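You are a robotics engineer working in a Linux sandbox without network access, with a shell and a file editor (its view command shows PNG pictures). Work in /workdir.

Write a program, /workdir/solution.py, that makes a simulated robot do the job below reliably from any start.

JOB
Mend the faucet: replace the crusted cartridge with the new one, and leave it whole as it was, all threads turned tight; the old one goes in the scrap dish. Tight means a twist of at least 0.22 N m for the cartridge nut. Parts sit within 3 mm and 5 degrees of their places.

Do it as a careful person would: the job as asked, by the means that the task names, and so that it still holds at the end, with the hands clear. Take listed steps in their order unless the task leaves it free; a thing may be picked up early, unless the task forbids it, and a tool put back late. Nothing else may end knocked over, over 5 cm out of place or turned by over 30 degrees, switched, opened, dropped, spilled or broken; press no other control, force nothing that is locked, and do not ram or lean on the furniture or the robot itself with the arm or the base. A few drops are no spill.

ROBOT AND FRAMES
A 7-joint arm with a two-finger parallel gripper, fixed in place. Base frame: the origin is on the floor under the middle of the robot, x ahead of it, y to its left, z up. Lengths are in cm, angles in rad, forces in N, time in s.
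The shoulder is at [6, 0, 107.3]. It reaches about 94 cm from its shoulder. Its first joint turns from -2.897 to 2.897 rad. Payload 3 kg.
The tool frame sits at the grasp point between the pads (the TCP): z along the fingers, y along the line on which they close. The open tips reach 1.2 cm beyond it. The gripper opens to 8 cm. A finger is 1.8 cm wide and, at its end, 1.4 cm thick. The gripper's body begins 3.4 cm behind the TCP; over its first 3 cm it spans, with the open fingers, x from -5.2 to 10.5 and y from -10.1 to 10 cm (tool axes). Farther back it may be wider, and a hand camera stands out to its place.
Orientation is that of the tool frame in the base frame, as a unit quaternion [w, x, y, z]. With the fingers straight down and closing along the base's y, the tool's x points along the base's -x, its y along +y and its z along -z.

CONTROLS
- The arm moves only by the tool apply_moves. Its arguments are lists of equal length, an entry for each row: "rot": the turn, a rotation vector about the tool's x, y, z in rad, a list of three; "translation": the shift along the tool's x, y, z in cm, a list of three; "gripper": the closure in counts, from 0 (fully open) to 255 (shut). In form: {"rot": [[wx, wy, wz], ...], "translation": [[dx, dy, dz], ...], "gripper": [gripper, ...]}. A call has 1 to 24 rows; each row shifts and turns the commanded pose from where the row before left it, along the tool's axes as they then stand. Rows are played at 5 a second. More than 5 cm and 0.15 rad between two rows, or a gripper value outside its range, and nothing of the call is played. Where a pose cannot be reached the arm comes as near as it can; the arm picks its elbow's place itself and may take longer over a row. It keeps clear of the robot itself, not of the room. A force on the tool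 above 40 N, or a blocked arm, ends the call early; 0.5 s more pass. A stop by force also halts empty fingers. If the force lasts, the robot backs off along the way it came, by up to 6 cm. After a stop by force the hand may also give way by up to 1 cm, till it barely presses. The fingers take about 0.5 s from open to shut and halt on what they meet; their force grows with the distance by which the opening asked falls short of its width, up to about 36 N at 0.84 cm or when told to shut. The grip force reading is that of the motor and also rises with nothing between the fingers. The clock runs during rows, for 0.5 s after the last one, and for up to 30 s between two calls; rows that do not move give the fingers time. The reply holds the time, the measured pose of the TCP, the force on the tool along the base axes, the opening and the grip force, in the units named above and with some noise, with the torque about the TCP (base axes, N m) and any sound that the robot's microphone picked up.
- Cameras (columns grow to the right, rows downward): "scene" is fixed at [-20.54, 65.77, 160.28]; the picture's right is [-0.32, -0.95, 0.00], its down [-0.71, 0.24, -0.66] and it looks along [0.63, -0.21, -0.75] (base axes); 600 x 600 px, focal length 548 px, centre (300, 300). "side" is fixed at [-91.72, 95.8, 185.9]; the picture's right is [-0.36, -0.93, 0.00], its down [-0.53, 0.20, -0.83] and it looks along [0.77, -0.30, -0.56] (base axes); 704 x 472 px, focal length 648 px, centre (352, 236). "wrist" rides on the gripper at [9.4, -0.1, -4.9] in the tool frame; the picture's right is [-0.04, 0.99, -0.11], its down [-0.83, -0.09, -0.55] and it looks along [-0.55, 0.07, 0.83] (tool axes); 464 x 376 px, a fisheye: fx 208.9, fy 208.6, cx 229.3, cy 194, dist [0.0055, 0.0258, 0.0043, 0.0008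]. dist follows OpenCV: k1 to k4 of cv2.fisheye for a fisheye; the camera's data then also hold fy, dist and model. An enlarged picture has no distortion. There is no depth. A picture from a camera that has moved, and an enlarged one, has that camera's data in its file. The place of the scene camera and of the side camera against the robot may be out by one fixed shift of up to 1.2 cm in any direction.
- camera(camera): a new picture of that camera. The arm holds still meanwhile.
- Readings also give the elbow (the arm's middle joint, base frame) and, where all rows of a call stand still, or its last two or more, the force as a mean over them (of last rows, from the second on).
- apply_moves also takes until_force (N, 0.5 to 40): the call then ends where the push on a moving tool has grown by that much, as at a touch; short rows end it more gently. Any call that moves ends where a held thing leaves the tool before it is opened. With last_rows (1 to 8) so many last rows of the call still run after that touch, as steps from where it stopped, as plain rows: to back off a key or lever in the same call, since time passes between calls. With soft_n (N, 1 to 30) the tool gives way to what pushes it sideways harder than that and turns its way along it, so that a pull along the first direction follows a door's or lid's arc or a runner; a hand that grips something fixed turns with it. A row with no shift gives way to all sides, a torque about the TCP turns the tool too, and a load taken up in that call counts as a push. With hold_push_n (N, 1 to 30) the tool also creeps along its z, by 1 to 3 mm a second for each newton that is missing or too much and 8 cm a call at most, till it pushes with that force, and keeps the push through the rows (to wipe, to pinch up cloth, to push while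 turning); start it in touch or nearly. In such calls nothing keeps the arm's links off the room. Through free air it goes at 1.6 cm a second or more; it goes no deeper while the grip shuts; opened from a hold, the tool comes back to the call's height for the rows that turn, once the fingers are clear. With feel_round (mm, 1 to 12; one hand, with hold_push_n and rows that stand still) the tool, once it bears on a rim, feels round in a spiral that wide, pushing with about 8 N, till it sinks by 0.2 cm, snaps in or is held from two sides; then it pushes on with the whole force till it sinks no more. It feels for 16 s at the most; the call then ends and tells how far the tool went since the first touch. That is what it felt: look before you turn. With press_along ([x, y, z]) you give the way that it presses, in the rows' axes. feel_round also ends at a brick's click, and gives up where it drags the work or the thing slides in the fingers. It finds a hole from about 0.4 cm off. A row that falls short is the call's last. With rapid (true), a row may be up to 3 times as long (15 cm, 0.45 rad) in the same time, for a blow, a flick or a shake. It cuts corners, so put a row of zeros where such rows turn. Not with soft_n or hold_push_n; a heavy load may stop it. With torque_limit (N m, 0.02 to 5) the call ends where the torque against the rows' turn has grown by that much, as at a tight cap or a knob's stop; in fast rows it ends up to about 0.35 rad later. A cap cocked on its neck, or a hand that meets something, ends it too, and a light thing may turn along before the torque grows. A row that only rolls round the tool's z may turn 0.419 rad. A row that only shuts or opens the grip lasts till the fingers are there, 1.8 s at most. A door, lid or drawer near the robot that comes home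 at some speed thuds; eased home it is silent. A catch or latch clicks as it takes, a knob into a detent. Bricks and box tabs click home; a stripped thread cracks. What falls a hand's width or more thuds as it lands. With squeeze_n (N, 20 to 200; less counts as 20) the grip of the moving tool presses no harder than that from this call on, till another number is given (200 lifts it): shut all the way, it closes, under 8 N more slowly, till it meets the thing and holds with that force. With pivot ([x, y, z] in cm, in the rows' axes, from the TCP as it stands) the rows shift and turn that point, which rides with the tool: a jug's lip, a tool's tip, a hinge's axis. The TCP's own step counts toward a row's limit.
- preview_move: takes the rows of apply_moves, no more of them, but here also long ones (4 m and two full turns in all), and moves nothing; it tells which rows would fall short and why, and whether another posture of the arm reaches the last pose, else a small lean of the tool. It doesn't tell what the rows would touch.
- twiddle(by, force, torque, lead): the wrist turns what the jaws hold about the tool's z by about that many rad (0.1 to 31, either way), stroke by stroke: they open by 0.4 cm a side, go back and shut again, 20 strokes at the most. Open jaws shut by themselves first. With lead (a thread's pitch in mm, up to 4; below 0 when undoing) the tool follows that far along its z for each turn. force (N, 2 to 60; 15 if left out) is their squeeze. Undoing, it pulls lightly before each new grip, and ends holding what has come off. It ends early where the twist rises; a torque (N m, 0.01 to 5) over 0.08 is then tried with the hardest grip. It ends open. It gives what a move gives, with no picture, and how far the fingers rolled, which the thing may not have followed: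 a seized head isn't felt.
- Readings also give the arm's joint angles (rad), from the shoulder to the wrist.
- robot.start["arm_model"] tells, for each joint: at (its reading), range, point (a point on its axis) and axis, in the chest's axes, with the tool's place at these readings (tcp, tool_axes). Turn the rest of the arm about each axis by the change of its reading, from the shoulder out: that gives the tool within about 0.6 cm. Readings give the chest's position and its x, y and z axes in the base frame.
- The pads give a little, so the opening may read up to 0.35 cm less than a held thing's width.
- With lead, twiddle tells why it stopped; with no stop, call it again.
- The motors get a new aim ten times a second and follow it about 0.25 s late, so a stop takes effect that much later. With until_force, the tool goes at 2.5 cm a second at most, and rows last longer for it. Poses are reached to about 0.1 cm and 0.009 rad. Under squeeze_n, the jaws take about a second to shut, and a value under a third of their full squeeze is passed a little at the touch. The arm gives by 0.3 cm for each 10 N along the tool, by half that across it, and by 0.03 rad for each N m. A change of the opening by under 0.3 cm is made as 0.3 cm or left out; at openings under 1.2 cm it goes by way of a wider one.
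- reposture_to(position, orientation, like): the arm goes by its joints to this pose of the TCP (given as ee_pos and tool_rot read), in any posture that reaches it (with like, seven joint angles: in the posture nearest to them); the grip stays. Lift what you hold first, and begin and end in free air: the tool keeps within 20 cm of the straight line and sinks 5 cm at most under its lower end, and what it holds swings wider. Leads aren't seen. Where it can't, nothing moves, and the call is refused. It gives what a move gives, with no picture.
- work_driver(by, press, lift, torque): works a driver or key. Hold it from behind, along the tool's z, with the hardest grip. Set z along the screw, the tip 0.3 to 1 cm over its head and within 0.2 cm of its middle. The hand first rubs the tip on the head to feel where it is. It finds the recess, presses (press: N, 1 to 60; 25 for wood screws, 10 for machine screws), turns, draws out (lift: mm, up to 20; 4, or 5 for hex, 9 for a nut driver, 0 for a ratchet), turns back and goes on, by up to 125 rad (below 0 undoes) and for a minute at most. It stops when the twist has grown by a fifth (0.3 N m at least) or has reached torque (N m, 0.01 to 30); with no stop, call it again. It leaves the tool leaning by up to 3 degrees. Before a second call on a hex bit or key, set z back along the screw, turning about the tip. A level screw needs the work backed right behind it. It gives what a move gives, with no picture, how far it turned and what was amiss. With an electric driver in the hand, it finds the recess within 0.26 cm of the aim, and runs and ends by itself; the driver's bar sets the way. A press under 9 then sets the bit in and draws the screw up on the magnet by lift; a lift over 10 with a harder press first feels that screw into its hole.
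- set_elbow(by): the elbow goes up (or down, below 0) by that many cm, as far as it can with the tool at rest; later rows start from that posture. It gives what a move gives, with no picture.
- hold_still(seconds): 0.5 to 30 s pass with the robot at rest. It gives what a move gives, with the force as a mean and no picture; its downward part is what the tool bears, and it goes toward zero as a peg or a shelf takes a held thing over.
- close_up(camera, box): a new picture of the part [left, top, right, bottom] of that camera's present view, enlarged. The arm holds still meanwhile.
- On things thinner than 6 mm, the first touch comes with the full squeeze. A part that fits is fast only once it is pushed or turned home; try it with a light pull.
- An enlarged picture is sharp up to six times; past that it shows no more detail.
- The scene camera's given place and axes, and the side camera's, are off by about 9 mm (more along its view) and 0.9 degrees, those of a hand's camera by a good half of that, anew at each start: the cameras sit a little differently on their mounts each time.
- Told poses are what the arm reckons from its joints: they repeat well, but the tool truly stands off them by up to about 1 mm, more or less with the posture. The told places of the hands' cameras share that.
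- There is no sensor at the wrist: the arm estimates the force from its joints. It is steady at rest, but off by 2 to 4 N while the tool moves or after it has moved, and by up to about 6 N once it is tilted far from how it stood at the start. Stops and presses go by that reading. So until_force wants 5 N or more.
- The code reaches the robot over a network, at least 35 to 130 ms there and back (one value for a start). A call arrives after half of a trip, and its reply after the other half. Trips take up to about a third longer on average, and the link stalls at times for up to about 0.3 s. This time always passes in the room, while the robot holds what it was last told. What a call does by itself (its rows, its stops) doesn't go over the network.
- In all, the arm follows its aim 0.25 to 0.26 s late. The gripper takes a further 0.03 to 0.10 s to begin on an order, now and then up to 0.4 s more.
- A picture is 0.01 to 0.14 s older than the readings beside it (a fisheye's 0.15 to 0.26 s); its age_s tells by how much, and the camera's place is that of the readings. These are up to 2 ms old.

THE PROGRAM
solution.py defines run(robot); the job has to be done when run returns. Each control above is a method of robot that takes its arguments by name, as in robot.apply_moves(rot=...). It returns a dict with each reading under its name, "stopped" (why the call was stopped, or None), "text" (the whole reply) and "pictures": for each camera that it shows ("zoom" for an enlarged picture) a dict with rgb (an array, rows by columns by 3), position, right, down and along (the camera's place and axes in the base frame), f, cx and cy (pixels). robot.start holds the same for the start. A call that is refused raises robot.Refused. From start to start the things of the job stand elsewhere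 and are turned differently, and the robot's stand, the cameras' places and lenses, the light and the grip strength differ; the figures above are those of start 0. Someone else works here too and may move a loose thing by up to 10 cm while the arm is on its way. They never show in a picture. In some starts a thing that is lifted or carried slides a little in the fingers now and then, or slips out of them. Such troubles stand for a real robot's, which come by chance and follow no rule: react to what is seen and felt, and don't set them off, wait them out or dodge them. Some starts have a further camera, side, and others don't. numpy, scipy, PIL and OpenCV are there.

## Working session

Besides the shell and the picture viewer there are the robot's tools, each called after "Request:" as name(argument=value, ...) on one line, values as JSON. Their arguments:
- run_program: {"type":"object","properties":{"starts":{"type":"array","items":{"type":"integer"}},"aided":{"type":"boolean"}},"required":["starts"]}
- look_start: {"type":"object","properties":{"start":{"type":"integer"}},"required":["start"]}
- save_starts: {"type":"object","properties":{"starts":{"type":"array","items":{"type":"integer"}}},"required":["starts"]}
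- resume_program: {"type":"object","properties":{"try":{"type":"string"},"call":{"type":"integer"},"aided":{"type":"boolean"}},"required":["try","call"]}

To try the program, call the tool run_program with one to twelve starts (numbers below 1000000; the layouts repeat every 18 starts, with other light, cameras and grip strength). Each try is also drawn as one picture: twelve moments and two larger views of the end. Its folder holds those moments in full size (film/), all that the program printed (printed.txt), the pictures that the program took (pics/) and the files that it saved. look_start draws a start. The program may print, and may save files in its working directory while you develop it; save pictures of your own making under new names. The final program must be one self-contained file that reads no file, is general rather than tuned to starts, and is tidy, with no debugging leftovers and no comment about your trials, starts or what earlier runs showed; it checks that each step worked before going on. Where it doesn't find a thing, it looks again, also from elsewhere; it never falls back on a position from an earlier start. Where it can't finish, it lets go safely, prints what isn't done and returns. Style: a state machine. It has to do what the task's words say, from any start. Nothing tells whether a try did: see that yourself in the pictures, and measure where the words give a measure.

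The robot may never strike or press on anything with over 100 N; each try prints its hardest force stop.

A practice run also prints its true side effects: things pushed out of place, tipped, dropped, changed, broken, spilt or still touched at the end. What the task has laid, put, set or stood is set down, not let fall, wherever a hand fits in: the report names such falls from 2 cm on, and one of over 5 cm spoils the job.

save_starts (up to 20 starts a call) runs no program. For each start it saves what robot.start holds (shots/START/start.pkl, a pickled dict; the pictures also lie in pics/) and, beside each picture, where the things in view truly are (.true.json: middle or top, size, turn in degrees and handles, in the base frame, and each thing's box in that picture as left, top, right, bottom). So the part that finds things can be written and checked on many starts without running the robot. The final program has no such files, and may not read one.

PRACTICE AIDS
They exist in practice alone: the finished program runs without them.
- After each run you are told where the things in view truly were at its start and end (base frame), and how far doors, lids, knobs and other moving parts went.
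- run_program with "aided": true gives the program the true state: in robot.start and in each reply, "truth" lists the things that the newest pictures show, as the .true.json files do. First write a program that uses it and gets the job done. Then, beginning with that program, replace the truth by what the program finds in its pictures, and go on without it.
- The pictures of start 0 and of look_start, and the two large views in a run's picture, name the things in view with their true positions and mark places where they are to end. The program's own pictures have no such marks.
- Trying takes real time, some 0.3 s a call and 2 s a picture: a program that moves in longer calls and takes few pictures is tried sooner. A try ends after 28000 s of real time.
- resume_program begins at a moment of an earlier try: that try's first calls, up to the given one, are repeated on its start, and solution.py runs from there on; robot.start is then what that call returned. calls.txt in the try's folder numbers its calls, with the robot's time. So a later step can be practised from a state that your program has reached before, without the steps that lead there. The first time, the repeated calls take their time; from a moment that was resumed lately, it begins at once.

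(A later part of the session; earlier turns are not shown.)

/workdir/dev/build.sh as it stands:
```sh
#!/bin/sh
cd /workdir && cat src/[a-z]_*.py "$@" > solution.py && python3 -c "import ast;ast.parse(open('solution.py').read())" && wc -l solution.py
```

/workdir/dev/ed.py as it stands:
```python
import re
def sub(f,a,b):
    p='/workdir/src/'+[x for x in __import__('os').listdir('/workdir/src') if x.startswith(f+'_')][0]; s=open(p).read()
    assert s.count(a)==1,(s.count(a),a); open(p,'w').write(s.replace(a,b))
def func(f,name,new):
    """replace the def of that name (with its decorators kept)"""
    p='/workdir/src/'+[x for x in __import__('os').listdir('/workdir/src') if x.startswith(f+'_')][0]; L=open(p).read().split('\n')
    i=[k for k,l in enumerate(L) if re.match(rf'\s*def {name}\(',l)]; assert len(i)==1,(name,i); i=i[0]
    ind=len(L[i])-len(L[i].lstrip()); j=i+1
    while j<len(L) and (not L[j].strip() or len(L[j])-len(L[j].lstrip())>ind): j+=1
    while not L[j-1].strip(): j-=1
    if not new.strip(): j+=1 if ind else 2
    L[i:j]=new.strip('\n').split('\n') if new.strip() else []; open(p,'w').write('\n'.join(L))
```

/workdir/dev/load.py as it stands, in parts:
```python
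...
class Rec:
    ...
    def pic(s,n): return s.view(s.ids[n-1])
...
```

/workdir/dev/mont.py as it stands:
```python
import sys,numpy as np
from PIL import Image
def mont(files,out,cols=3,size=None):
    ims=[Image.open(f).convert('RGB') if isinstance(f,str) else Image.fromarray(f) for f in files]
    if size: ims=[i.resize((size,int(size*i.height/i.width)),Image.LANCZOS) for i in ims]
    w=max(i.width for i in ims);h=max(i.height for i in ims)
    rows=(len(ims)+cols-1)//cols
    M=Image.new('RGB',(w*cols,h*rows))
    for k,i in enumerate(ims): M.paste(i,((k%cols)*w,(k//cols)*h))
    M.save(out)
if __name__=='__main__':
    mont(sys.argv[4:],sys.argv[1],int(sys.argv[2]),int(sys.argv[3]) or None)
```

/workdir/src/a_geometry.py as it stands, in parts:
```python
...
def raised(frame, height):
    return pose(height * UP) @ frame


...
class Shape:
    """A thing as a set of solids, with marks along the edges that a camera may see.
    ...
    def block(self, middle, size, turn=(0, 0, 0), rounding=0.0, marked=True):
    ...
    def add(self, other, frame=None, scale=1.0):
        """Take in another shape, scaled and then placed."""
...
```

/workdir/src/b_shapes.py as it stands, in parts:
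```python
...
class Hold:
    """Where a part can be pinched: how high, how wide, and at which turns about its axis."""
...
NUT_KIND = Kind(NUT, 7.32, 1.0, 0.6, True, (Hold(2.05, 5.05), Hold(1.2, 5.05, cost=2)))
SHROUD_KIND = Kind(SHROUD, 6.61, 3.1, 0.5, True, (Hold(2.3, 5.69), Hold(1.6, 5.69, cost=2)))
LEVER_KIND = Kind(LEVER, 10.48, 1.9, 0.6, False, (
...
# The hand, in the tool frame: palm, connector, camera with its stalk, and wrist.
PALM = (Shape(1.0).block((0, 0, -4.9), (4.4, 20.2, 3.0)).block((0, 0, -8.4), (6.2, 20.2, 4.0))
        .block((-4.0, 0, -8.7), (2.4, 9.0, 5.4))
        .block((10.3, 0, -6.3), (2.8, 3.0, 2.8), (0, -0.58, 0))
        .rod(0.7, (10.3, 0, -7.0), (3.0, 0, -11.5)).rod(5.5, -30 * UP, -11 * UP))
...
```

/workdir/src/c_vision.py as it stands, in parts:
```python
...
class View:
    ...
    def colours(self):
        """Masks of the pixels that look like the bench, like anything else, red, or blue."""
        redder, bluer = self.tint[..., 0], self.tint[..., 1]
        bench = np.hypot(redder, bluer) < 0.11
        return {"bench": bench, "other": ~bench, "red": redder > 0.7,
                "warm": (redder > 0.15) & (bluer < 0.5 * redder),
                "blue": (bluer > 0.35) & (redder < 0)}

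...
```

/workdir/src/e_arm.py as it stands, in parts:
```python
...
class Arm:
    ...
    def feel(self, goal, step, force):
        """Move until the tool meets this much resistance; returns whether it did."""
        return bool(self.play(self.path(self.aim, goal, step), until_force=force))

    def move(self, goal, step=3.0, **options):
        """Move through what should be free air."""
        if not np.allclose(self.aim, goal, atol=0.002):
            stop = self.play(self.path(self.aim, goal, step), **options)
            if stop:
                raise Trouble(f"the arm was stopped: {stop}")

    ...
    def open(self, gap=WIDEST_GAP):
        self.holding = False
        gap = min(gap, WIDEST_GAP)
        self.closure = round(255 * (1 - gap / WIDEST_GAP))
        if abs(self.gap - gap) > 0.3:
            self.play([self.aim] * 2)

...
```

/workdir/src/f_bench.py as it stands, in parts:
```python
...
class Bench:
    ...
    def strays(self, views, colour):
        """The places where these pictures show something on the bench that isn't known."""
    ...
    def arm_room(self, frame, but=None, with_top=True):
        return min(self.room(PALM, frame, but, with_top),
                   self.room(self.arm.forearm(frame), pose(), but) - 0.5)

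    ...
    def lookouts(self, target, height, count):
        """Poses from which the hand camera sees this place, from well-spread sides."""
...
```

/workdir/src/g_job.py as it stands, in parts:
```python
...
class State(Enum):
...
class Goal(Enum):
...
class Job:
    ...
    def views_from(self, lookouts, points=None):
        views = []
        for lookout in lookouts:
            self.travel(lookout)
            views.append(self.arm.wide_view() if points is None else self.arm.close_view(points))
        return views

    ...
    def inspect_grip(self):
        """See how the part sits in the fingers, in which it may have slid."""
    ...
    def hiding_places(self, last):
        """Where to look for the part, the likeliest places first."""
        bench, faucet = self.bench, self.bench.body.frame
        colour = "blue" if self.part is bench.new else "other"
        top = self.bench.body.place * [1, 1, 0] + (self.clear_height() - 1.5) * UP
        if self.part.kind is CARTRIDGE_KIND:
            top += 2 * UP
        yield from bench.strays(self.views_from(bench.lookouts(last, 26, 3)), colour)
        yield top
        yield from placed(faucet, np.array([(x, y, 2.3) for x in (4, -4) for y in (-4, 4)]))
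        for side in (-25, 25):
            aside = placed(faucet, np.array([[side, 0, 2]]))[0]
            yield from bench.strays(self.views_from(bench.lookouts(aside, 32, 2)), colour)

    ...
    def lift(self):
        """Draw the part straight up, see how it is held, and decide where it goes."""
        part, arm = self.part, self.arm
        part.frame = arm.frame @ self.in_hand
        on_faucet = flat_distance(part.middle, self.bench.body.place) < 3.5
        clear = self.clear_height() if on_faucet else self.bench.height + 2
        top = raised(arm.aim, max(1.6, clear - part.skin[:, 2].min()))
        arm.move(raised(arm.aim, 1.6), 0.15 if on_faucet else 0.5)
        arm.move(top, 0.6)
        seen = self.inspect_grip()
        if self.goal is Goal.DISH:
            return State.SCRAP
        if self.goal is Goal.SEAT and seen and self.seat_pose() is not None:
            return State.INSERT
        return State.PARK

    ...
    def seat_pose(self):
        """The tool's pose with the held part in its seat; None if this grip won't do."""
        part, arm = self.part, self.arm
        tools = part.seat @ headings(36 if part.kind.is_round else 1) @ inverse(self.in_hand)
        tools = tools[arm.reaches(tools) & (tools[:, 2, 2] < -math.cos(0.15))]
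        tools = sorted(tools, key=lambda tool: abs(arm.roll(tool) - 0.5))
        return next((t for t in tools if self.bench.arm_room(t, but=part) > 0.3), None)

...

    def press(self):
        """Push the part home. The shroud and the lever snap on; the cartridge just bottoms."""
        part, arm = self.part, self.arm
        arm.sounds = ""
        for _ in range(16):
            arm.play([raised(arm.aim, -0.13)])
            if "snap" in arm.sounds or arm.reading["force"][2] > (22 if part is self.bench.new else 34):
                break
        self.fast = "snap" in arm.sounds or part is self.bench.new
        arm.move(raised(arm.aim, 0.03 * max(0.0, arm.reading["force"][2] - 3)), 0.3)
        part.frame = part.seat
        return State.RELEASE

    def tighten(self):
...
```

```bash
cd /workdir && cat > dev/t4.py <<'EOF'
exec(open('/workdir/dev/load.py').read())
ims=[]
for run in sys.argv[1:]:
  r=Rec(run)
  for i in (1,2,3):
    v=r.pic(i); o=v.rgb.copy(); o[v.colours['bench']]=(0,255,0); ims.append(o)
mont(ims,'dev/a.png',6,300)
EOF
python3 dev/t4.py 023_start16 023_start10; awk '/^INSERT n=167/,/^RELEASE n=191/' runs/023_start10/log.txt | cut -c1-200;  awk '/^INSERT n=212/,/^VERIFY n=224/' runs/023_start10/log.txt | cut -c1-220
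```

```text
INSERT n=167 new cartridge (34.44,43.21,75.01) y-30.0 t0.0 TRUE (34.30,43.10,75.0) y-30.0 t0
      168 apply_m t=320.7 n=6  p=[34.41, 43.22, 89.51] F=[-1.1, 0.7, 0.8] gap=0.8 j7=-0.047   
      169 apply_m t=322.3 n=5  p=[38.38, 50.8, 89.51] F=[-0.3, 1.0, 1.4] gap=0.8 j7=0.307   
      170 apply_m t=323.7 n=4 {'until_force': 10} p=[38.39, 50.85, 87.69] F=[0.1, 0.5, 2.7] gap=0.8 j7=0.302   
    search<inspect_grip pic31 b=0.87 (38.47,50.91,81.87) y-49.4 t0.5 n=4 0.1s TRUE (38.30,50.80,81.9) y-49.0 t0
    search<inspect_grip pic31 b=0.91 (38.42,50.90,81.97) y-49.2 t1.3 n=16 0.1s TRUE (38.30,50.80,81.9) y-49.0 t0
      173 apply_m t=325.9 n=1  p=[38.53, 50.93, 87.39] F=[0.8, -0.2, 2.7] gap=0.8 j7=0.304   
      174 apply_m t=326.7 n=1  p=[38.4, 51.0, 87.48] F=[0.8, 0.1, 2.9] gap=0.8 j7=0.314   
      175 apply_m t=327.4 n=1  p=[38.49, 50.95, 87.46] F=[-0.2, 0.6, 1.2] gap=0.8 j7=0.298   
      176 apply_m t=328.4 n=2 {'until_force': 6} p=[38.52, 50.91, 86.78] F=[0.8, 0.6, 2.5] gap=0.8 j7=0.298   
      177 apply_m t=329.2 n=1  p=[38.49, 50.99, 86.81] F=[1.7, 0.9, 1.3] gap=0.8 j7=0.323   
      178 apply_m t=330.0 n=1  p=[38.43, 50.95, 86.87] F=[2.5, 0.6, 1.5] gap=0.8 j7=0.314   
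      179 apply_m t=330.8 n=1  p=[38.44, 50.96, 86.75] F=[1.1, 0.9, 2.0] gap=0.8 j7=0.305   
      180 apply_m t=335.3 n=22 {'until_force': 6} p=[38.46, 50.93, 84.39] F=[0.6, 2.9, 2.3] gap=0.8 j7=0.297   stopped in row 20: the force on the tool changed by as much as was ask
PRESS n=180 new cartridge (38.42,50.90,81.97) y-49.2 t1.3 TRUE (38.30,50.80,78.5) y-49.0 t1
      181 apply_m t=336.0 n=1  p=[38.47, 50.93, 84.39] F=[-0.2, 2.1, 4.4] gap=0.8 j7=0.297   
      182 apply_m t=336.8 n=1  p=[38.47, 50.93, 84.39] F=[-0.1, 4.0, 5.6] gap=0.8 j7=0.295   
      183 apply_m t=337.6 n=1  p=[38.46, 50.93, 84.39] F=[0.5, 1.9, 8.2] gap=0.8 j7=0.297   
      184 apply_m t=338.4 n=1  p=[38.46, 50.92, 84.36] F=[0.4, 2.6, 10.7] gap=0.8 j7=0.297   
      185 apply_m t=339.2 n=1  p=[38.5, 50.94, 84.2] F=[-1.0, 2.8, 11.2] gap=0.8 j7=0.295   
      186 apply_m t=339.9 n=1  p=[38.49, 50.94, 84.2] F=[-0.3, 1.6, 13.2] gap=0.8 j7=0.297   
      187 apply_m t=340.7 n=1  p=[38.48, 50.94, 84.2] F=[-0.8, 1.1, 15.4] gap=0.8 j7=0.297   
      188 apply_m t=341.5 n=1  p=[38.48, 50.94, 84.2] F=[-1.2, 0.2, 17.3] gap=0.8 j7=0.297   
      189 apply_m t=342.3 n=1  p=[38.48, 50.94, 84.2] F=[-2.1, -1.1, 21.1] gap=0.8 j7=0.297   
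      190 apply_m t=343.1 n=1  p=[38.48, 50.94, 84.19] F=[-2.7, -2.1, 23.4] gap=0.8 j7=0.297   
      191 apply_m t=344.2 n=3  p=[38.48, 50.94, 84.19] F=[0.2, 2.4, 11.1] gap=0.8 j7=0.297   
RELEASE n=191 new cartridge (38.44,50.86,78.38) y-49.3 t0.0 TRUE (38.30,50.80,78.4) y-49.0 t1
INSERT n=212 cartridge nut (16.06,68.55,75.14) y-0.6 t0.2 TRUE (16.10,68.60,75.1) y115.0 t0
      213 apply_m t=371.6 n=9  p=[15.96, 68.59, 89.65] F=[-0.8, 0.8, -0.2] gap=4.6 j7=-0.183   
      214 apply_m t=375.2 n=15  p=[38.31, 50.91, 89.81] F=[0.4, 1.8, 2.6] gap=4.6 j7=-0.171   
      215 apply_m t=376.6 n=4 {'until_force': 10} p=[38.5, 50.92, 87.65] F=[0.8, 0.5, 3.4] gap=4.6 j7=-0.182   
    search<inspect_grip pic36 b=0.96 (38.48,50.86,85.77) y-29.6 t0.4 n=4 0.1s TRUE (38.50,50.90,85.7) y86.0 t0
    search<inspect_grip pic36 b=0.97 (38.49,50.87,85.77) y-29.6 t0.3 n=16 0.2s TRUE (38.50,50.90,85.7) y86.0 t0
      218 apply_m t=381.0 n=12 {'until_force': 6} p=[38.48, 50.9, 83.23] F=[1.6, 0.9, 2.7] gap=4.6 j7=-0.171   
      219 apply_m t=383.3 n=14 {'until_force': 6} p=[38.45, 50.87, 82.32] F=[-1.0, -0.2, 2.4] gap=4.6 j7=-0.169   stopped in row 8: the force on the tool changed by as much as was aske
TIGHTEN n=219 cartridge nut (38.48,50.86,85.77) y-29.6 t0.4 TRUE (38.50,50.80,80.4) y86.0 t0
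      220 twiddle t=456.0 n=0 {'by': 24, 'force': 30, 'lead': 1.5, 'torque': 0.38} p=[38.5, 50.85, 82.01] F=[-0.5, 1.9, -1.4] gap=6.99 j7=0.475  17.034 the twist at the wrist rose to the torque asked for
RELEASE n=220 cartridge nut (38.44,50.86,79.99) y-49.3 t0.0 TRUE (38.50,50.80,80.0) y163.0 t0
      221 apply_m t=457.4 n=4  p=[38.42, 50.82, 85.95] F=[0.7, 3.0, 0.4] gap=6.99 j7=0.483   
      222 apply_m t=458.4 n=2  p=[38.43, 50.81, 85.94] F=[0.9, 3.0, 0.3] gap=7.98 j7=0.483   
    search<confirm pic37 b=0.88 (38.44,50.86,79.95) y-49.3 t0.0 n=4 0.2s TRUE (38.50,50.80,80.0) y163.0 t0
VERIFY n=224 cartridge nut (38.44,50.86,79.95) y-49.3 t0.0 TRUE (38.50,50.80,80.0) y163.0 t0
```

View /workdir/dev/a.png

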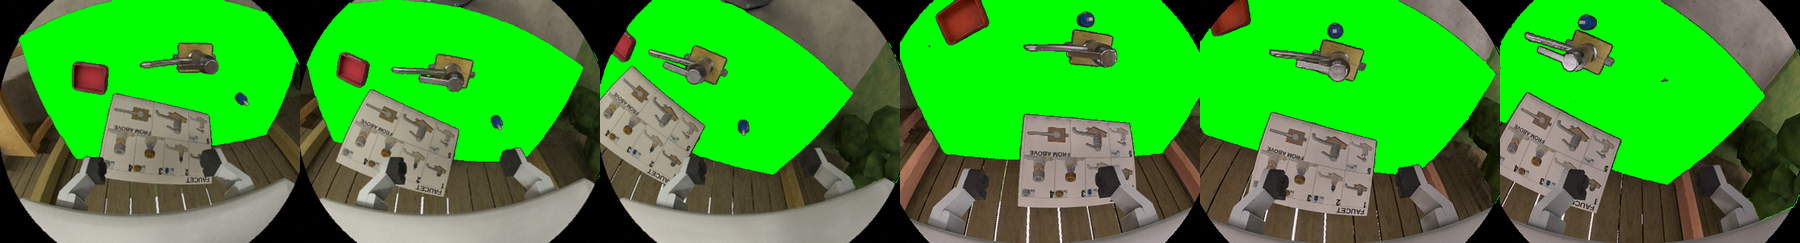

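```bash
cd /workdir && python3 - <<'EOF'
exec(open('/workdir/dev/ed.py').read())
sub('b','''PALM = (Shape(1.0).block((0, 0, -4.9), (4.4, 20.2, 3.0)).block((0, 0, -8.4), (6.2, 20.2, 4.0))
        .block((-4.0, 0, -8.7), (2.4, 9.0, 5.4))''','''PALM = Shape(1.0).block((0, 0, -4.9), (4.4, 20.2, 3.0)).block((0, 0, -8.4), (6.2, 20.2, 4.0))
HAND = (Shape(1.0).add(PALM).block((-4.0, 0, -8.7), (2.4, 9.0, 5.4))''')
s=open('src/f_bench.py').read().replace('PALM','HAND'); open('src/f_bench.py','w').write(s)
sub('b','Hold(2.3, 5.69)','Hold(2.8, 5.69)')
sub('g','self.bench.arm_room(t, but=part) > 0.3','self.bench.arm_room(t, but=part) > 0')
func('g','press','''
    def press(self):
        """Push the part home. The shroud and the lever snap on; the cartridge just bottoms."""
        part, arm = self.part, self.arm
        arm.sounds = ""
        for force in (27,) if part is self.bench.new else (20, 29, 36):
            bottomed = arm.feel(raised(arm.aim, -0.6 - 0.045 * force), 0.1, force)
            self.fast = bottomed if part is self.bench.new else "snap" in arm.sounds
            if self.fast:
                break
        part.frame = part.seat
        return State.RELEASE
''')
sub('g','''        seen = self.inspect_grip()
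        if self.goal is Goal.DISH:
            return State.SCRAP
        if self.goal is Goal.SEAT and seen and self.seat_pose() is not None:
            return State.INSERT
        return State.PARK''','''        if self.goal is Goal.SEAT and self.seat_pose() is not None:
            return State.INSERT
        self.inspect_grip()
        return State.SCRAP if self.goal is Goal.DISH else State.PARK''')
sub('g','''        arm.move(raised(arm.aim, 1.6), 0.15 if on_faucet else 0.5)
''','''        if on_faucet:
            arm.move(raised(arm.aim, 1.6), 0.15)
''')
sub('g','''        yield from bench.strays(self.views_from(bench.lookouts(last, 26, 3)), colour)
''','''        if not self.setbacks:
            yield last
        yield from bench.strays(self.views_from(bench.lookouts(last, 26, 3)), colour)
''')
EOF
cat > dev/summ.sh <<'EOF'
#!/bin/sh
# short account of runs
for d in "$@"; do echo "== $d: $(tr '\n' '|' < $d/printed.txt | cut -c1-400)"; grep -A2 MEASURED $d/log.txt | cut -c1-190 | head -${N:-1}; done
EOF
chmod +x dev/summ.sh; dev/build.sh dev/tail.py
```

```text
1611 solution.py
```

Request:
run_program(starts=[16,0,1,2,4,14], aided=true)

```text
start 16: the simulator could not run this start; take another

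start 0: the program ran to its end; ended at 506 s after 307 calls; force stops 0; side effects: none; picture: runs/024_start0/film.png
truly, at the start (base frame, cm): new cartridge middle [33.5, 69.1, 77.1], turned -175.0 degrees; faucet shroud middle [36.0, 55.1, 81.9], turned -43.0 degrees; faucet lever middle [38.6, 52.7, 85.2], turned -43.0 degrees; faucet scrap top [41.8, 30.5, 74.2], turned -30.0 degrees
truly, at the end (base frame, cm): new cartridge middle [33.5, 69.1, 77.1], turned -175.0 degrees; faucet shroud middle [36.0, 55.1, 81.9], turned -43.0 degrees; faucet lever middle [38.6, 52.7, 85.2], turned -43.0 degrees; faucet scrap top [41.8, 30.5, 74.2], turned -30.0 degrees; leaflet middle [44.0, 80.9, 87.2], turned -47.0 degrees; scrap dish middle [41.8, 30.5, 75.2], turned -30.0 degrees
measure (faucet): its pictures don't agree
measure (faucet): its pictures don't agree
measure (faucet): its pictures don't agree
measure (faucet): its pictures don't agree
measure (faucet): its pictures don't agree
measure (faucet): its pictures don't agree
measure (faucet): its pictures don't agree
measure (faucet): its pictures don't agree
measure (faucet): its pictures don't agree
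Not done: the faucet was not found, and nothing has been touched.
calls 307 pics 72 real 293

start 1: the program ran to its end; ended at 883 s after 481 calls; force stops 0; side effects: none; picture: runs/024_start1/film.png
truly, at the start (base frame, cm): new cartridge middle [45.3, 21.9, 77.1], turned -180.0 degrees; faucet shroud middle [57.5, 9.1, 82.0], turned -97.0 degrees; faucet lever middle [57.0, 5.5, 85.4], turned -97.0 degrees; faucet scrap top [45.3, -12.7, 74.1], turned -76.0 degrees; scrap dish middle [45.3, -12.7, 75.1], turned -76.0 degrees; leaflet middle [80.6, 8.5, 86.8], turned -100.0 degrees
truly, at the end (base frame, cm): new cartridge middle [57.3, 9.1, 82.6], turned -97.0 degrees; faucet shroud middle [57.5, 9.1, 82.0], turned -63.0 degrees; faucet lever middle [57.0, 5.5, 85.4], turned -97.0 degrees; crusted cartridge middle [45.5, -12.7, 77.5], turned -69.0 degrees; faucet scrap top [45.3, -12.7, 74.1], turned -76.0 degrees; leaflet middle [80.7, 8.5, 86.8], turned -100.0 degrees; scrap dish middle [45.3, -12.7, 75.1], turned -76.0 degrees
park (cartridge nut): the arm was stopped: stopped in row 9: the force on the tool changed by as much as was asked; the commanded pose now lies on the row's line, as far along as the tool got
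park (cartridge nut): the arm was stopped: stopped in row 6: the force on the tool changed by as much as was asked; the commanded pose now lies on the row's line, as far along as the tool got
park (cartridge nut): the arm was stopped: stopped in row 6: the force on the tool changed by as much as was asked; the commanded pose now lies on the row's line, as far along as the tool got
park (cartridge nut): it met something on the way down
park (cartridge nut): it met nothing to stand on
park (cartridge nut): it slipped out of the fingers
approach (crusted cartridge): it is not where it was
approach (shroud): it is not where it was
The faucet is mended.
calls 481 pics 68 real 610

start 2: the program ran to its end; ended at 586 s after 254 calls; force stops 0; side effects: none; picture: runs/024_start2/film.png
truly, at the start (base frame, cm): new cartridge middle [17.5, 71.1, 77.7], turned 33.0 degrees; faucet shroud middle [48.3, 56.5, 82.5], turned -47.0 degrees; faucet lever middle [50.7, 53.9, 85.7], turned -47.0 degrees; faucet scrap top [71.0, 30.5, 74.8], turned -8.0 degrees
truly, at the end (base frame, cm): new cartridge middle [48.2, 56.4, 83.0], turned -46.0 degrees; faucet shroud middle [48.3, 56.5, 82.5], turned -28.0 degrees; faucet lever middle [50.7, 53.9, 85.7], turned -46.0 degrees; crusted cartridge middle [71.1, 30.5, 78.0], turned -10.0 degrees; faucet scrap top [71.0, 30.5, 74.8], turned -8.0 degrees; leaflet middle [59.5, 74.2, 86.7], turned -55.0 degrees
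The faucet is mended.
calls 254 pics 40 real 402

start 4: the program ran to its end; ended at 529 s after 298 calls; force stops 0; side effects: none; picture: runs/024_start4/film.png
truly, at the start (base frame, cm): new cartridge middle [9.5, 64.8, 76.5], turned 90.0 degrees; faucet shroud middle [20.8, 52.5, 81.3], turned -36.0 degrees; faucet lever middle [23.6, 50.5, 84.5], turned -36.0 degrees; faucet scrap top [33.2, 29.5, 73.7], turned -47.0 degrees; scrap dish middle [33.2, 29.5, 74.7], turned -47.0 degrees
truly, at the end (base frame, cm): new cartridge middle [9.5, 64.8, 76.5], turned 90.0 degrees; faucet shroud middle [20.8, 52.5, 81.3], turned -36.0 degrees; faucet lever middle [23.6, 50.5, 84.5], turned -36.0 degrees; faucet scrap top [33.2, 29.5, 73.7], turned -47.0 degrees; leaflet middle [41.5, 63.3, 86.6], turned -19.0 degrees; scrap dish middle [33.2, 29.5, 74.7], turned -47.0 degrees
measure (faucet): its pictures don't agree
measure (faucet): its pictures don't agree
measure (faucet): its pictures don't agree
measure (faucet): its pictures don't agree
measure (faucet): its pictures don't agree
measure (faucet): its pictures don't agree
measure (faucet): its pictures don't agree
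measure (faucet): its pictures don't agree
measure (faucet): its pictures don't agree
Not done: the faucet was not found, and nothing has been touched.
calls 298 pics 72 real 307

start 14: the simulator could not run this start; take another
```

```bash
cd /workdir && wc -l src/*.py && cat src/a_geometry.py src/b_shapes.py
```

```text
  242 src/a_geometry.py
   79 src/b_shapes.py
  284 src/c_vision.py
   90 src/d_finding.py
  186 src/e_arm.py
  232 src/f_bench.py
  438 src/g_job.py
 1551 total
import copy
import math
from dataclasses import dataclass
from enum import Enum, auto
from functools import cached_property, lru_cache
from operator import itemgetter

import cv2
import numpy as np
from scipy import ndimage
from scipy.spatial.transform import Rotation

# ---------------------------------------------------------------- geometry
# Lengths are in cm and angles in rad. A pose is a 4 x 4 matrix, or a stack of them.

UP = np.array([0.0, 0.0, 1.0])
first = itemgetter(0)


def unit(v):
    return v / (np.linalg.norm(v, axis=-1, keepdims=True) + 1e-12)


def wrap(angle):
    return (angle + math.pi) % (2 * math.pi) - math.pi


def pose(place=(0, 0, 0), turn=(0, 0, 0)):
    """The pose (or poses) with this place and this rotation vector."""
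    place, turn = np.broadcast_arrays(np.asarray(place, float), np.asarray(turn, float))
    out = np.zeros(place.shape[:-1] + (4, 4))
    axes = Rotation.from_rotvec(turn.reshape(-1, 3).copy()).as_matrix()
    out[..., :3, :3] = axes.reshape(place.shape[:-1] + (3, 3))
    out[..., :3, 3] = place
    out[..., 3, 3] = 1
    return out


def inverse(frame):
    return np.linalg.inv(frame)


def placed(frame, points):
    """Points given in a frame, as seen from outside that frame."""
    return points @ np.swapaxes(frame[..., :3, :3], -1, -2) + frame[..., None, :3, 3]


def raised(frame, height):
    return pose(height * UP) @ frame


def turn_between(a, b):
    """The shortest rotation vector that takes direction a to direction b."""
    axis = np.cross(a, b)
    return unit(axis) * math.atan2(np.linalg.norm(axis), np.dot(a, b))


def heading(frame):
    return math.atan2(frame[1, 0], frame[0, 0])


def tilt(frame):
    return math.acos(np.clip(frame[2, 2], -1, 1))


def level(angle):
    return np.array([math.cos(angle), math.sin(angle), 0.0])


def flat_distance(a, b):
    return np.linalg.norm(np.asarray(a)[..., :2] - np.asarray(b)[..., :2], axis=-1)


def disc(middle, radius, step):
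    """A level grid of points round a middle."""
    line = np.arange(-round(radius / step), round(radius / step) + 1) * step
    x, y = (v.ravel() for v in np.meshgrid(line, line))
    keep = np.hypot(x, y) <= radius + 1e-6
    return np.c_[x[keep], y[keep], np.zeros(keep.sum())] + middle


class Solid:
    """A box, or a cylinder along its own z, given by its frame and half sizes."""

    def __init__(self, frame, half, is_round, rounding=0.0):
        self.frame, self.half = frame, np.asarray(half, float)
        self.is_round, self.rounding = is_round, rounding
        self.inward = inverse(frame)

    def distance(self, points):
        p = np.abs(placed(self.inward, points))
        if self.is_round:
            over = np.stack([np.hypot(p[..., 0], p[..., 1]), p[..., 2]], -1) - self.half[1:]
        else:
            over = p - self.half
        return np.linalg.norm(np.maximum(over, 0), axis=-1) + np.minimum(over.max(-1), 0)

    def hides(self, points, eye, margin):
        """Which lines from the points to the eye pass through the solid, grown by margin."""
        half = self.half + margin - 0.35 * self.rounding
        p = placed(self.inward, points)
        d = placed(self.inward, eye[None]) - p + 1e-9
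        ends = np.stack([(-half - p) / d, (half - p) / d])
        enter, leave = ends.min(0), ends.max(0)
        if self.is_round:
            a = (d[:, :2] ** 2).sum(1)
            b = (p[:, :2] * d[:, :2]).sum(1)
            root = np.sqrt(np.maximum(b * b - a * ((p[:, :2] ** 2).sum(1) - half[0] ** 2), 0))
            enter[:, :2] = ((-b - root) / a)[:, None]
            leave[:, :2] = ((-b + root) / a)[:, None]
        return np.maximum(enter.max(1), 0) < np.minimum(leave.min(1), 1)


class Shape:
    """A thing as a set of solids, with marks along the edges that a camera may see.

    A mark holds its point, the edge's direction, the normals of the two faces that meet
    there (zero along the flank of a cylinder) and the radius to which the edge is rounded.
    """

    def __init__(self, spacing):
        self.spacing = spacing
        self.solids = []
        self.marks = np.zeros((0, 13))

    def _mark(self, frame, points, along, face_a, face_b, rounding):
        vectors = [np.broadcast_to(v, points.shape) @ frame[:3, :3].T
                   for v in (along, face_a, face_b)]
        rows = np.hstack([placed(frame, points), *vectors, np.full((len(points), 1), rounding)])
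        self.marks = np.vstack([self.marks, rows])

    def _spread(self, length):
        count = max(1, round(length / self.spacing))
        return (np.arange(count) + 0.5) / count - 0.5

    def rim(self, radius, z, facing=1, outward=1, rounding=0.0):
        angles = 2 * math.pi * self._spread(2 * math.pi * radius)
        radial = np.c_[np.cos(angles), np.sin(angles), 0 * angles]
        points = radial * (radius - rounding) + UP * (z - facing * rounding)
        self._mark(pose(), points, np.cross(UP, radial), facing * UP, outward * radial, rounding)
        return self

    def rod(self, radius, start, end, rounding=0.0, marked=True):
        start, end = np.asarray(start, float), np.asarray(end, float)
        length = np.linalg.norm(end - start)
        frame = pose((start + end) / 2, turn_between(UP, end - start))
        self.solids.append(Solid(frame, (radius, radius, length / 2), True, rounding))
        for side in (UP, -UP) if marked else ():
            points = np.outer(self._spread(length) * (length - 2 * rounding), UP)
            self._mark(frame, points, side, 0.0, 0.0, radius)
        return self

    def drum(self, radius, foot, top, rounding=0.0):
        self.rod(radius, foot * UP, top * UP, rounding)
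        return self.rim(radius, top, rounding=rounding).rim(radius, foot, facing=-1)

    def block(self, middle, size, turn=(0, 0, 0), rounding=0.0, marked=True):
        frame, half, axes = pose(middle, turn), np.asarray(size) / 2, np.eye(3)
        self.solids.append(Solid(frame, half, False, rounding))
        core = half - rounding
        for i, j, k in ((0, 1, 2), (1, 2, 0), (2, 0, 1)) if marked else ():
            for a in (axes[j], -axes[j]):
                for b in (axes[k], -axes[k]):
                    points = (np.outer(2 * self._spread(size[i]), axes[i]) + a + b) * core
                    self._mark(frame, points, axes[i], a, b, rounding)
        return self

    def add(self, other, frame=None, scale=1.0):
        """Take in another shape, scaled and then placed."""
        frame = pose() if frame is None else frame
        for s in other.solids:
            own = s.frame.copy()
            own[:3, 3] *= scale
            self.solids.append(Solid(frame @ own, s.half * scale, s.is_round, s.rounding * scale))
        m = other.marks
        self._mark(frame, m[:, :3] * scale, m[:, 3:6], m[:, 6:9], m[:, 9:12], m[:, 12:] * scale)
        return self

    def scaled(self, scale):
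        return Shape(self.spacing).add(self, scale=scale)

    def distance(self, points):
        return np.min([s.distance(points) for s in self.solids], axis=0)

    def hides(self, points, eye, margin=-0.04):
        return np.any([s.hides(points, eye, margin) for s in self.solids], axis=0)

    @cached_property
    def skin(self):
        """Points spread over the solids' surfaces."""
        out = []
        for s in self.solids:
            lines = [np.linspace(-h, h, 2 + int(h)) for h in s.half]
            if s.is_round:
                ring = [s.half[0] * level(a) for a in np.arange(12) * math.pi / 6]
                points = np.array([p + z * UP for p in ring for z in lines[2]])
            else:
                points = np.stack(np.meshgrid(*lines), -1).reshape(-1, 3)
                points = points[(np.abs(points) > s.half - 1e-6).any(1)]
            out.append(placed(s.frame, points))
        return np.vstack(out)

    def outline(self, eyes, every=1):
        """For each eye: the edge points, the edges' directions and weights (0 if unseen)."""
        marks = self.marks[::every]
        point, along, face_a, face_b = (marks[:, i:i + 3] for i in (0, 3, 6, 9))
        rounding = marks[:, 12]
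        sight = eyes[..., None, :] - point
        across = sight - (sight * along).sum(-1, keepdims=True) * along
        reach = np.linalg.norm(across, axis=-1) + 1e-9
        across /= reach[..., None]
        side = np.cross(along, across)
        side *= np.where((side * (face_a + face_b)).sum(-1, keepdims=True) < -1e-9, -1, 1)
        near = np.minimum(rounding / reach, 1)[..., None]
        edge = point + rounding[:, None] * (near * across + np.sqrt(1 - near ** 2) * side)
        a, b = (sight * face_a).sum(-1) > 0, (sight * face_b).sum(-1) > 0
        seen = np.where(face_a.any(1), np.where(rounding > 0, a ^ b, a | b), reach > rounding)
        return edge, along, seen * reach / np.linalg.norm(sight, axis=-1)


@dataclass(eq=False)
class Thing:
    name: str
    shape: Shape
    frame: np.ndarray = None

    @property
    def place(self):
        return self.frame[:3, 3]

    @property
    def skin(self):
        return placed(self.frame, self.shape.skin)

    def distance(self, points):
        return self.shape.distance(placed(inverse(self.frame), points))

    def hides(self, points, eye, margin):
        inward = inverse(self.frame)
        return self.shape.hides(placed(inward, points), placed(inward, eye[None])[0], margin)


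# ------------------------------------------------------------------ shapes
# Each shape stands on its origin. The spout and the lever point along x, and a cartridge's
# key along -y. The faucet and its parts share one size factor, which is measured.

BOARD_TOP = 0.78
STEM_TOP = 12.4
DISH_FLOOR = 0.4
LEAFLET_LEAN = 1.09

BASE = (Shape(0.4)
        .block((0, 0, BOARD_TOP / 2), (12, 10, BOARD_TOP))
        .block((7.06, 0, 0.1), (2.1, 2.25, 0.2)).block((-7.06, 0, 0.1), (2.1, 2.25, 0.2))
        .rod(3.05, BOARD_TOP * UP, 1.32 * UP, marked=False).rim(3.05, 1.32)
        .rod(2.56, 1.4 * UP, 5.3 * UP).rod(2.845, 5.7 * UP, 6.6 * UP)
        .rod(0.95, (2.6, 0, 3.8), (9, 0, 5.45)).rod(0.87, (9, 0, 5.45), (16, 0, 7.3))
        .rod(0.9, (17.4, 0, 4.4), (17.2, 0, 7.7), marked=False))
BODY = Shape(0.4).add(BASE).rim(2.845, 6.6).drum(2.04, 6.6, 8.06)
CARTRIDGE = (Shape(0.25).drum(1.735, 0, 3.78).rod(1.14, 3.78 * UP, 4.63 * UP).rim(1.14, 4.63)
             .block((0, 0, 5.74), (0.89, 0.89, 2.06), rounding=0.07)
             .block((0, -1.85, 2.49), (0.58, 0.42, 1.8), rounding=0.07))
NUT = Shape(0.3).drum(2.465, 0, 2.39).rim(1.22, 2.39, outward=-1).rim(2.1, 0, -1, -1)
SHROUD = Shape(0.3).drum(2.845, 0, 3.58).rim(1.33, 3.58, outward=-1).rim(2.65, 0, -1, -1)
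LEVER = Shape(0.3).drum(2.1, 0, 2.78, 0.37).block((5.5, 0, 2.27), (7.9, 1.52, 0.46), rounding=0.15)
DISH = (Shape(0.5).block((0, 0, DISH_FLOOR / 2), (11, 8.4, DISH_FLOOR), marked=False)
        .block((0, 4.62, 1.37), (11, 0.25, 2.74)).block((0, -4.62, 1.37), (11, 0.25, 2.74))
        .block((6.0, 0, 1.37), (0.25, 8.2, 2.74)).block((-6.0, 0, 1.37), (0.25, 8.2, 2.74)))
LEAFLET_FACE = pose(turn=(LEAFLET_LEAN, 0, 0)) @ pose((0, 14.8, 0))
LEAFLET = (Shape(1.0).add(Shape(1.0).block((0, 0, 0), (41.2, 29.6, 0.2)), LEAFLET_FACE)
           .block((0, 9.6, 0.1), (41.2, 19, 0.2), marked=False))


@dataclass(frozen=True)
class Hold:
    """Where a part can be pinched: how high, how wide, and at which turns about its axis."""
    height: float
    width: float
    turns: tuple = tuple(range(0, 360, 10))
    cost: float = 0.0


@dataclass(frozen=True)
class Kind:
    shape: Shape
    seat: float         # height of its foot over the bench when it is fitted
    entry: float        # how far over that it begins to fit closely
    rest: float         # how far over that it may stand until it is pushed or turned home
    is_round: bool
    holds: tuple


CARTRIDGE_KIND = Kind(CARTRIDGE, 5.61, 2.45, 0.3, False, (
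    Hold(6.15, 0.89, (0, 90, 180, 270)),
    Hold(2.7, 3.47, (*range(40, 141, 10), *range(220, 321, 10)), cost=2),
    Hold(6.2, 1.1, cost=6)))
NUT_KIND = Kind(NUT, 7.32, 1.0, 0.6, True, (Hold(2.05, 5.05), Hold(1.2, 5.05, cost=2)))
SHROUD_KIND = Kind(SHROUD, 6.61, 3.1, 0.5, True, (Hold(2.8, 5.69), Hold(1.6, 5.69, cost=2)))
LEVER_KIND = Kind(LEVER, 10.48, 1.9, 0.6, False, (
    Hold(1.65, 4.2, (0, 180)),
    Hold(1.65, 4.2, cost=1),
    Hold(0.7, 4.2, cost=5)))
FAUCET = (Shape(0.4).add(BASE).add(SHROUD, pose(SHROUD_KIND.seat * UP))
          .add(LEVER, pose(LEVER_KIND.seat * UP)))

# The hand, in the tool frame: palm, connector, camera with its stalk, and wrist.
PALM = Shape(1.0).block((0, 0, -4.9), (4.4, 20.2, 3.0)).block((0, 0, -8.4), (6.2, 20.2, 4.0))
HAND = (Shape(1.0).add(PALM).block((-4.0, 0, -8.7), (2.4, 9.0, 5.4))
        .block((10.3, 0, -6.3), (2.8, 3.0, 2.8), (0, -0.58, 0))
        .rod(0.7, (10.3, 0, -7.0), (3.0, 0, -11.5)).rod(5.5, -30 * UP, -11 * UP))


@lru_cache(maxsize=None)
def fingers(gap):
    shape = Shape(1.0)
    for side in (1, -1):
        shape.block((0, side * (gap / 2 + 0.7), 0.15), (1.8, 1.4, 2.1))
        shape.block((0, side * (gap / 2 + 1.7), -2.1), (2.0, 2.0, 2.6))
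    return shape
```

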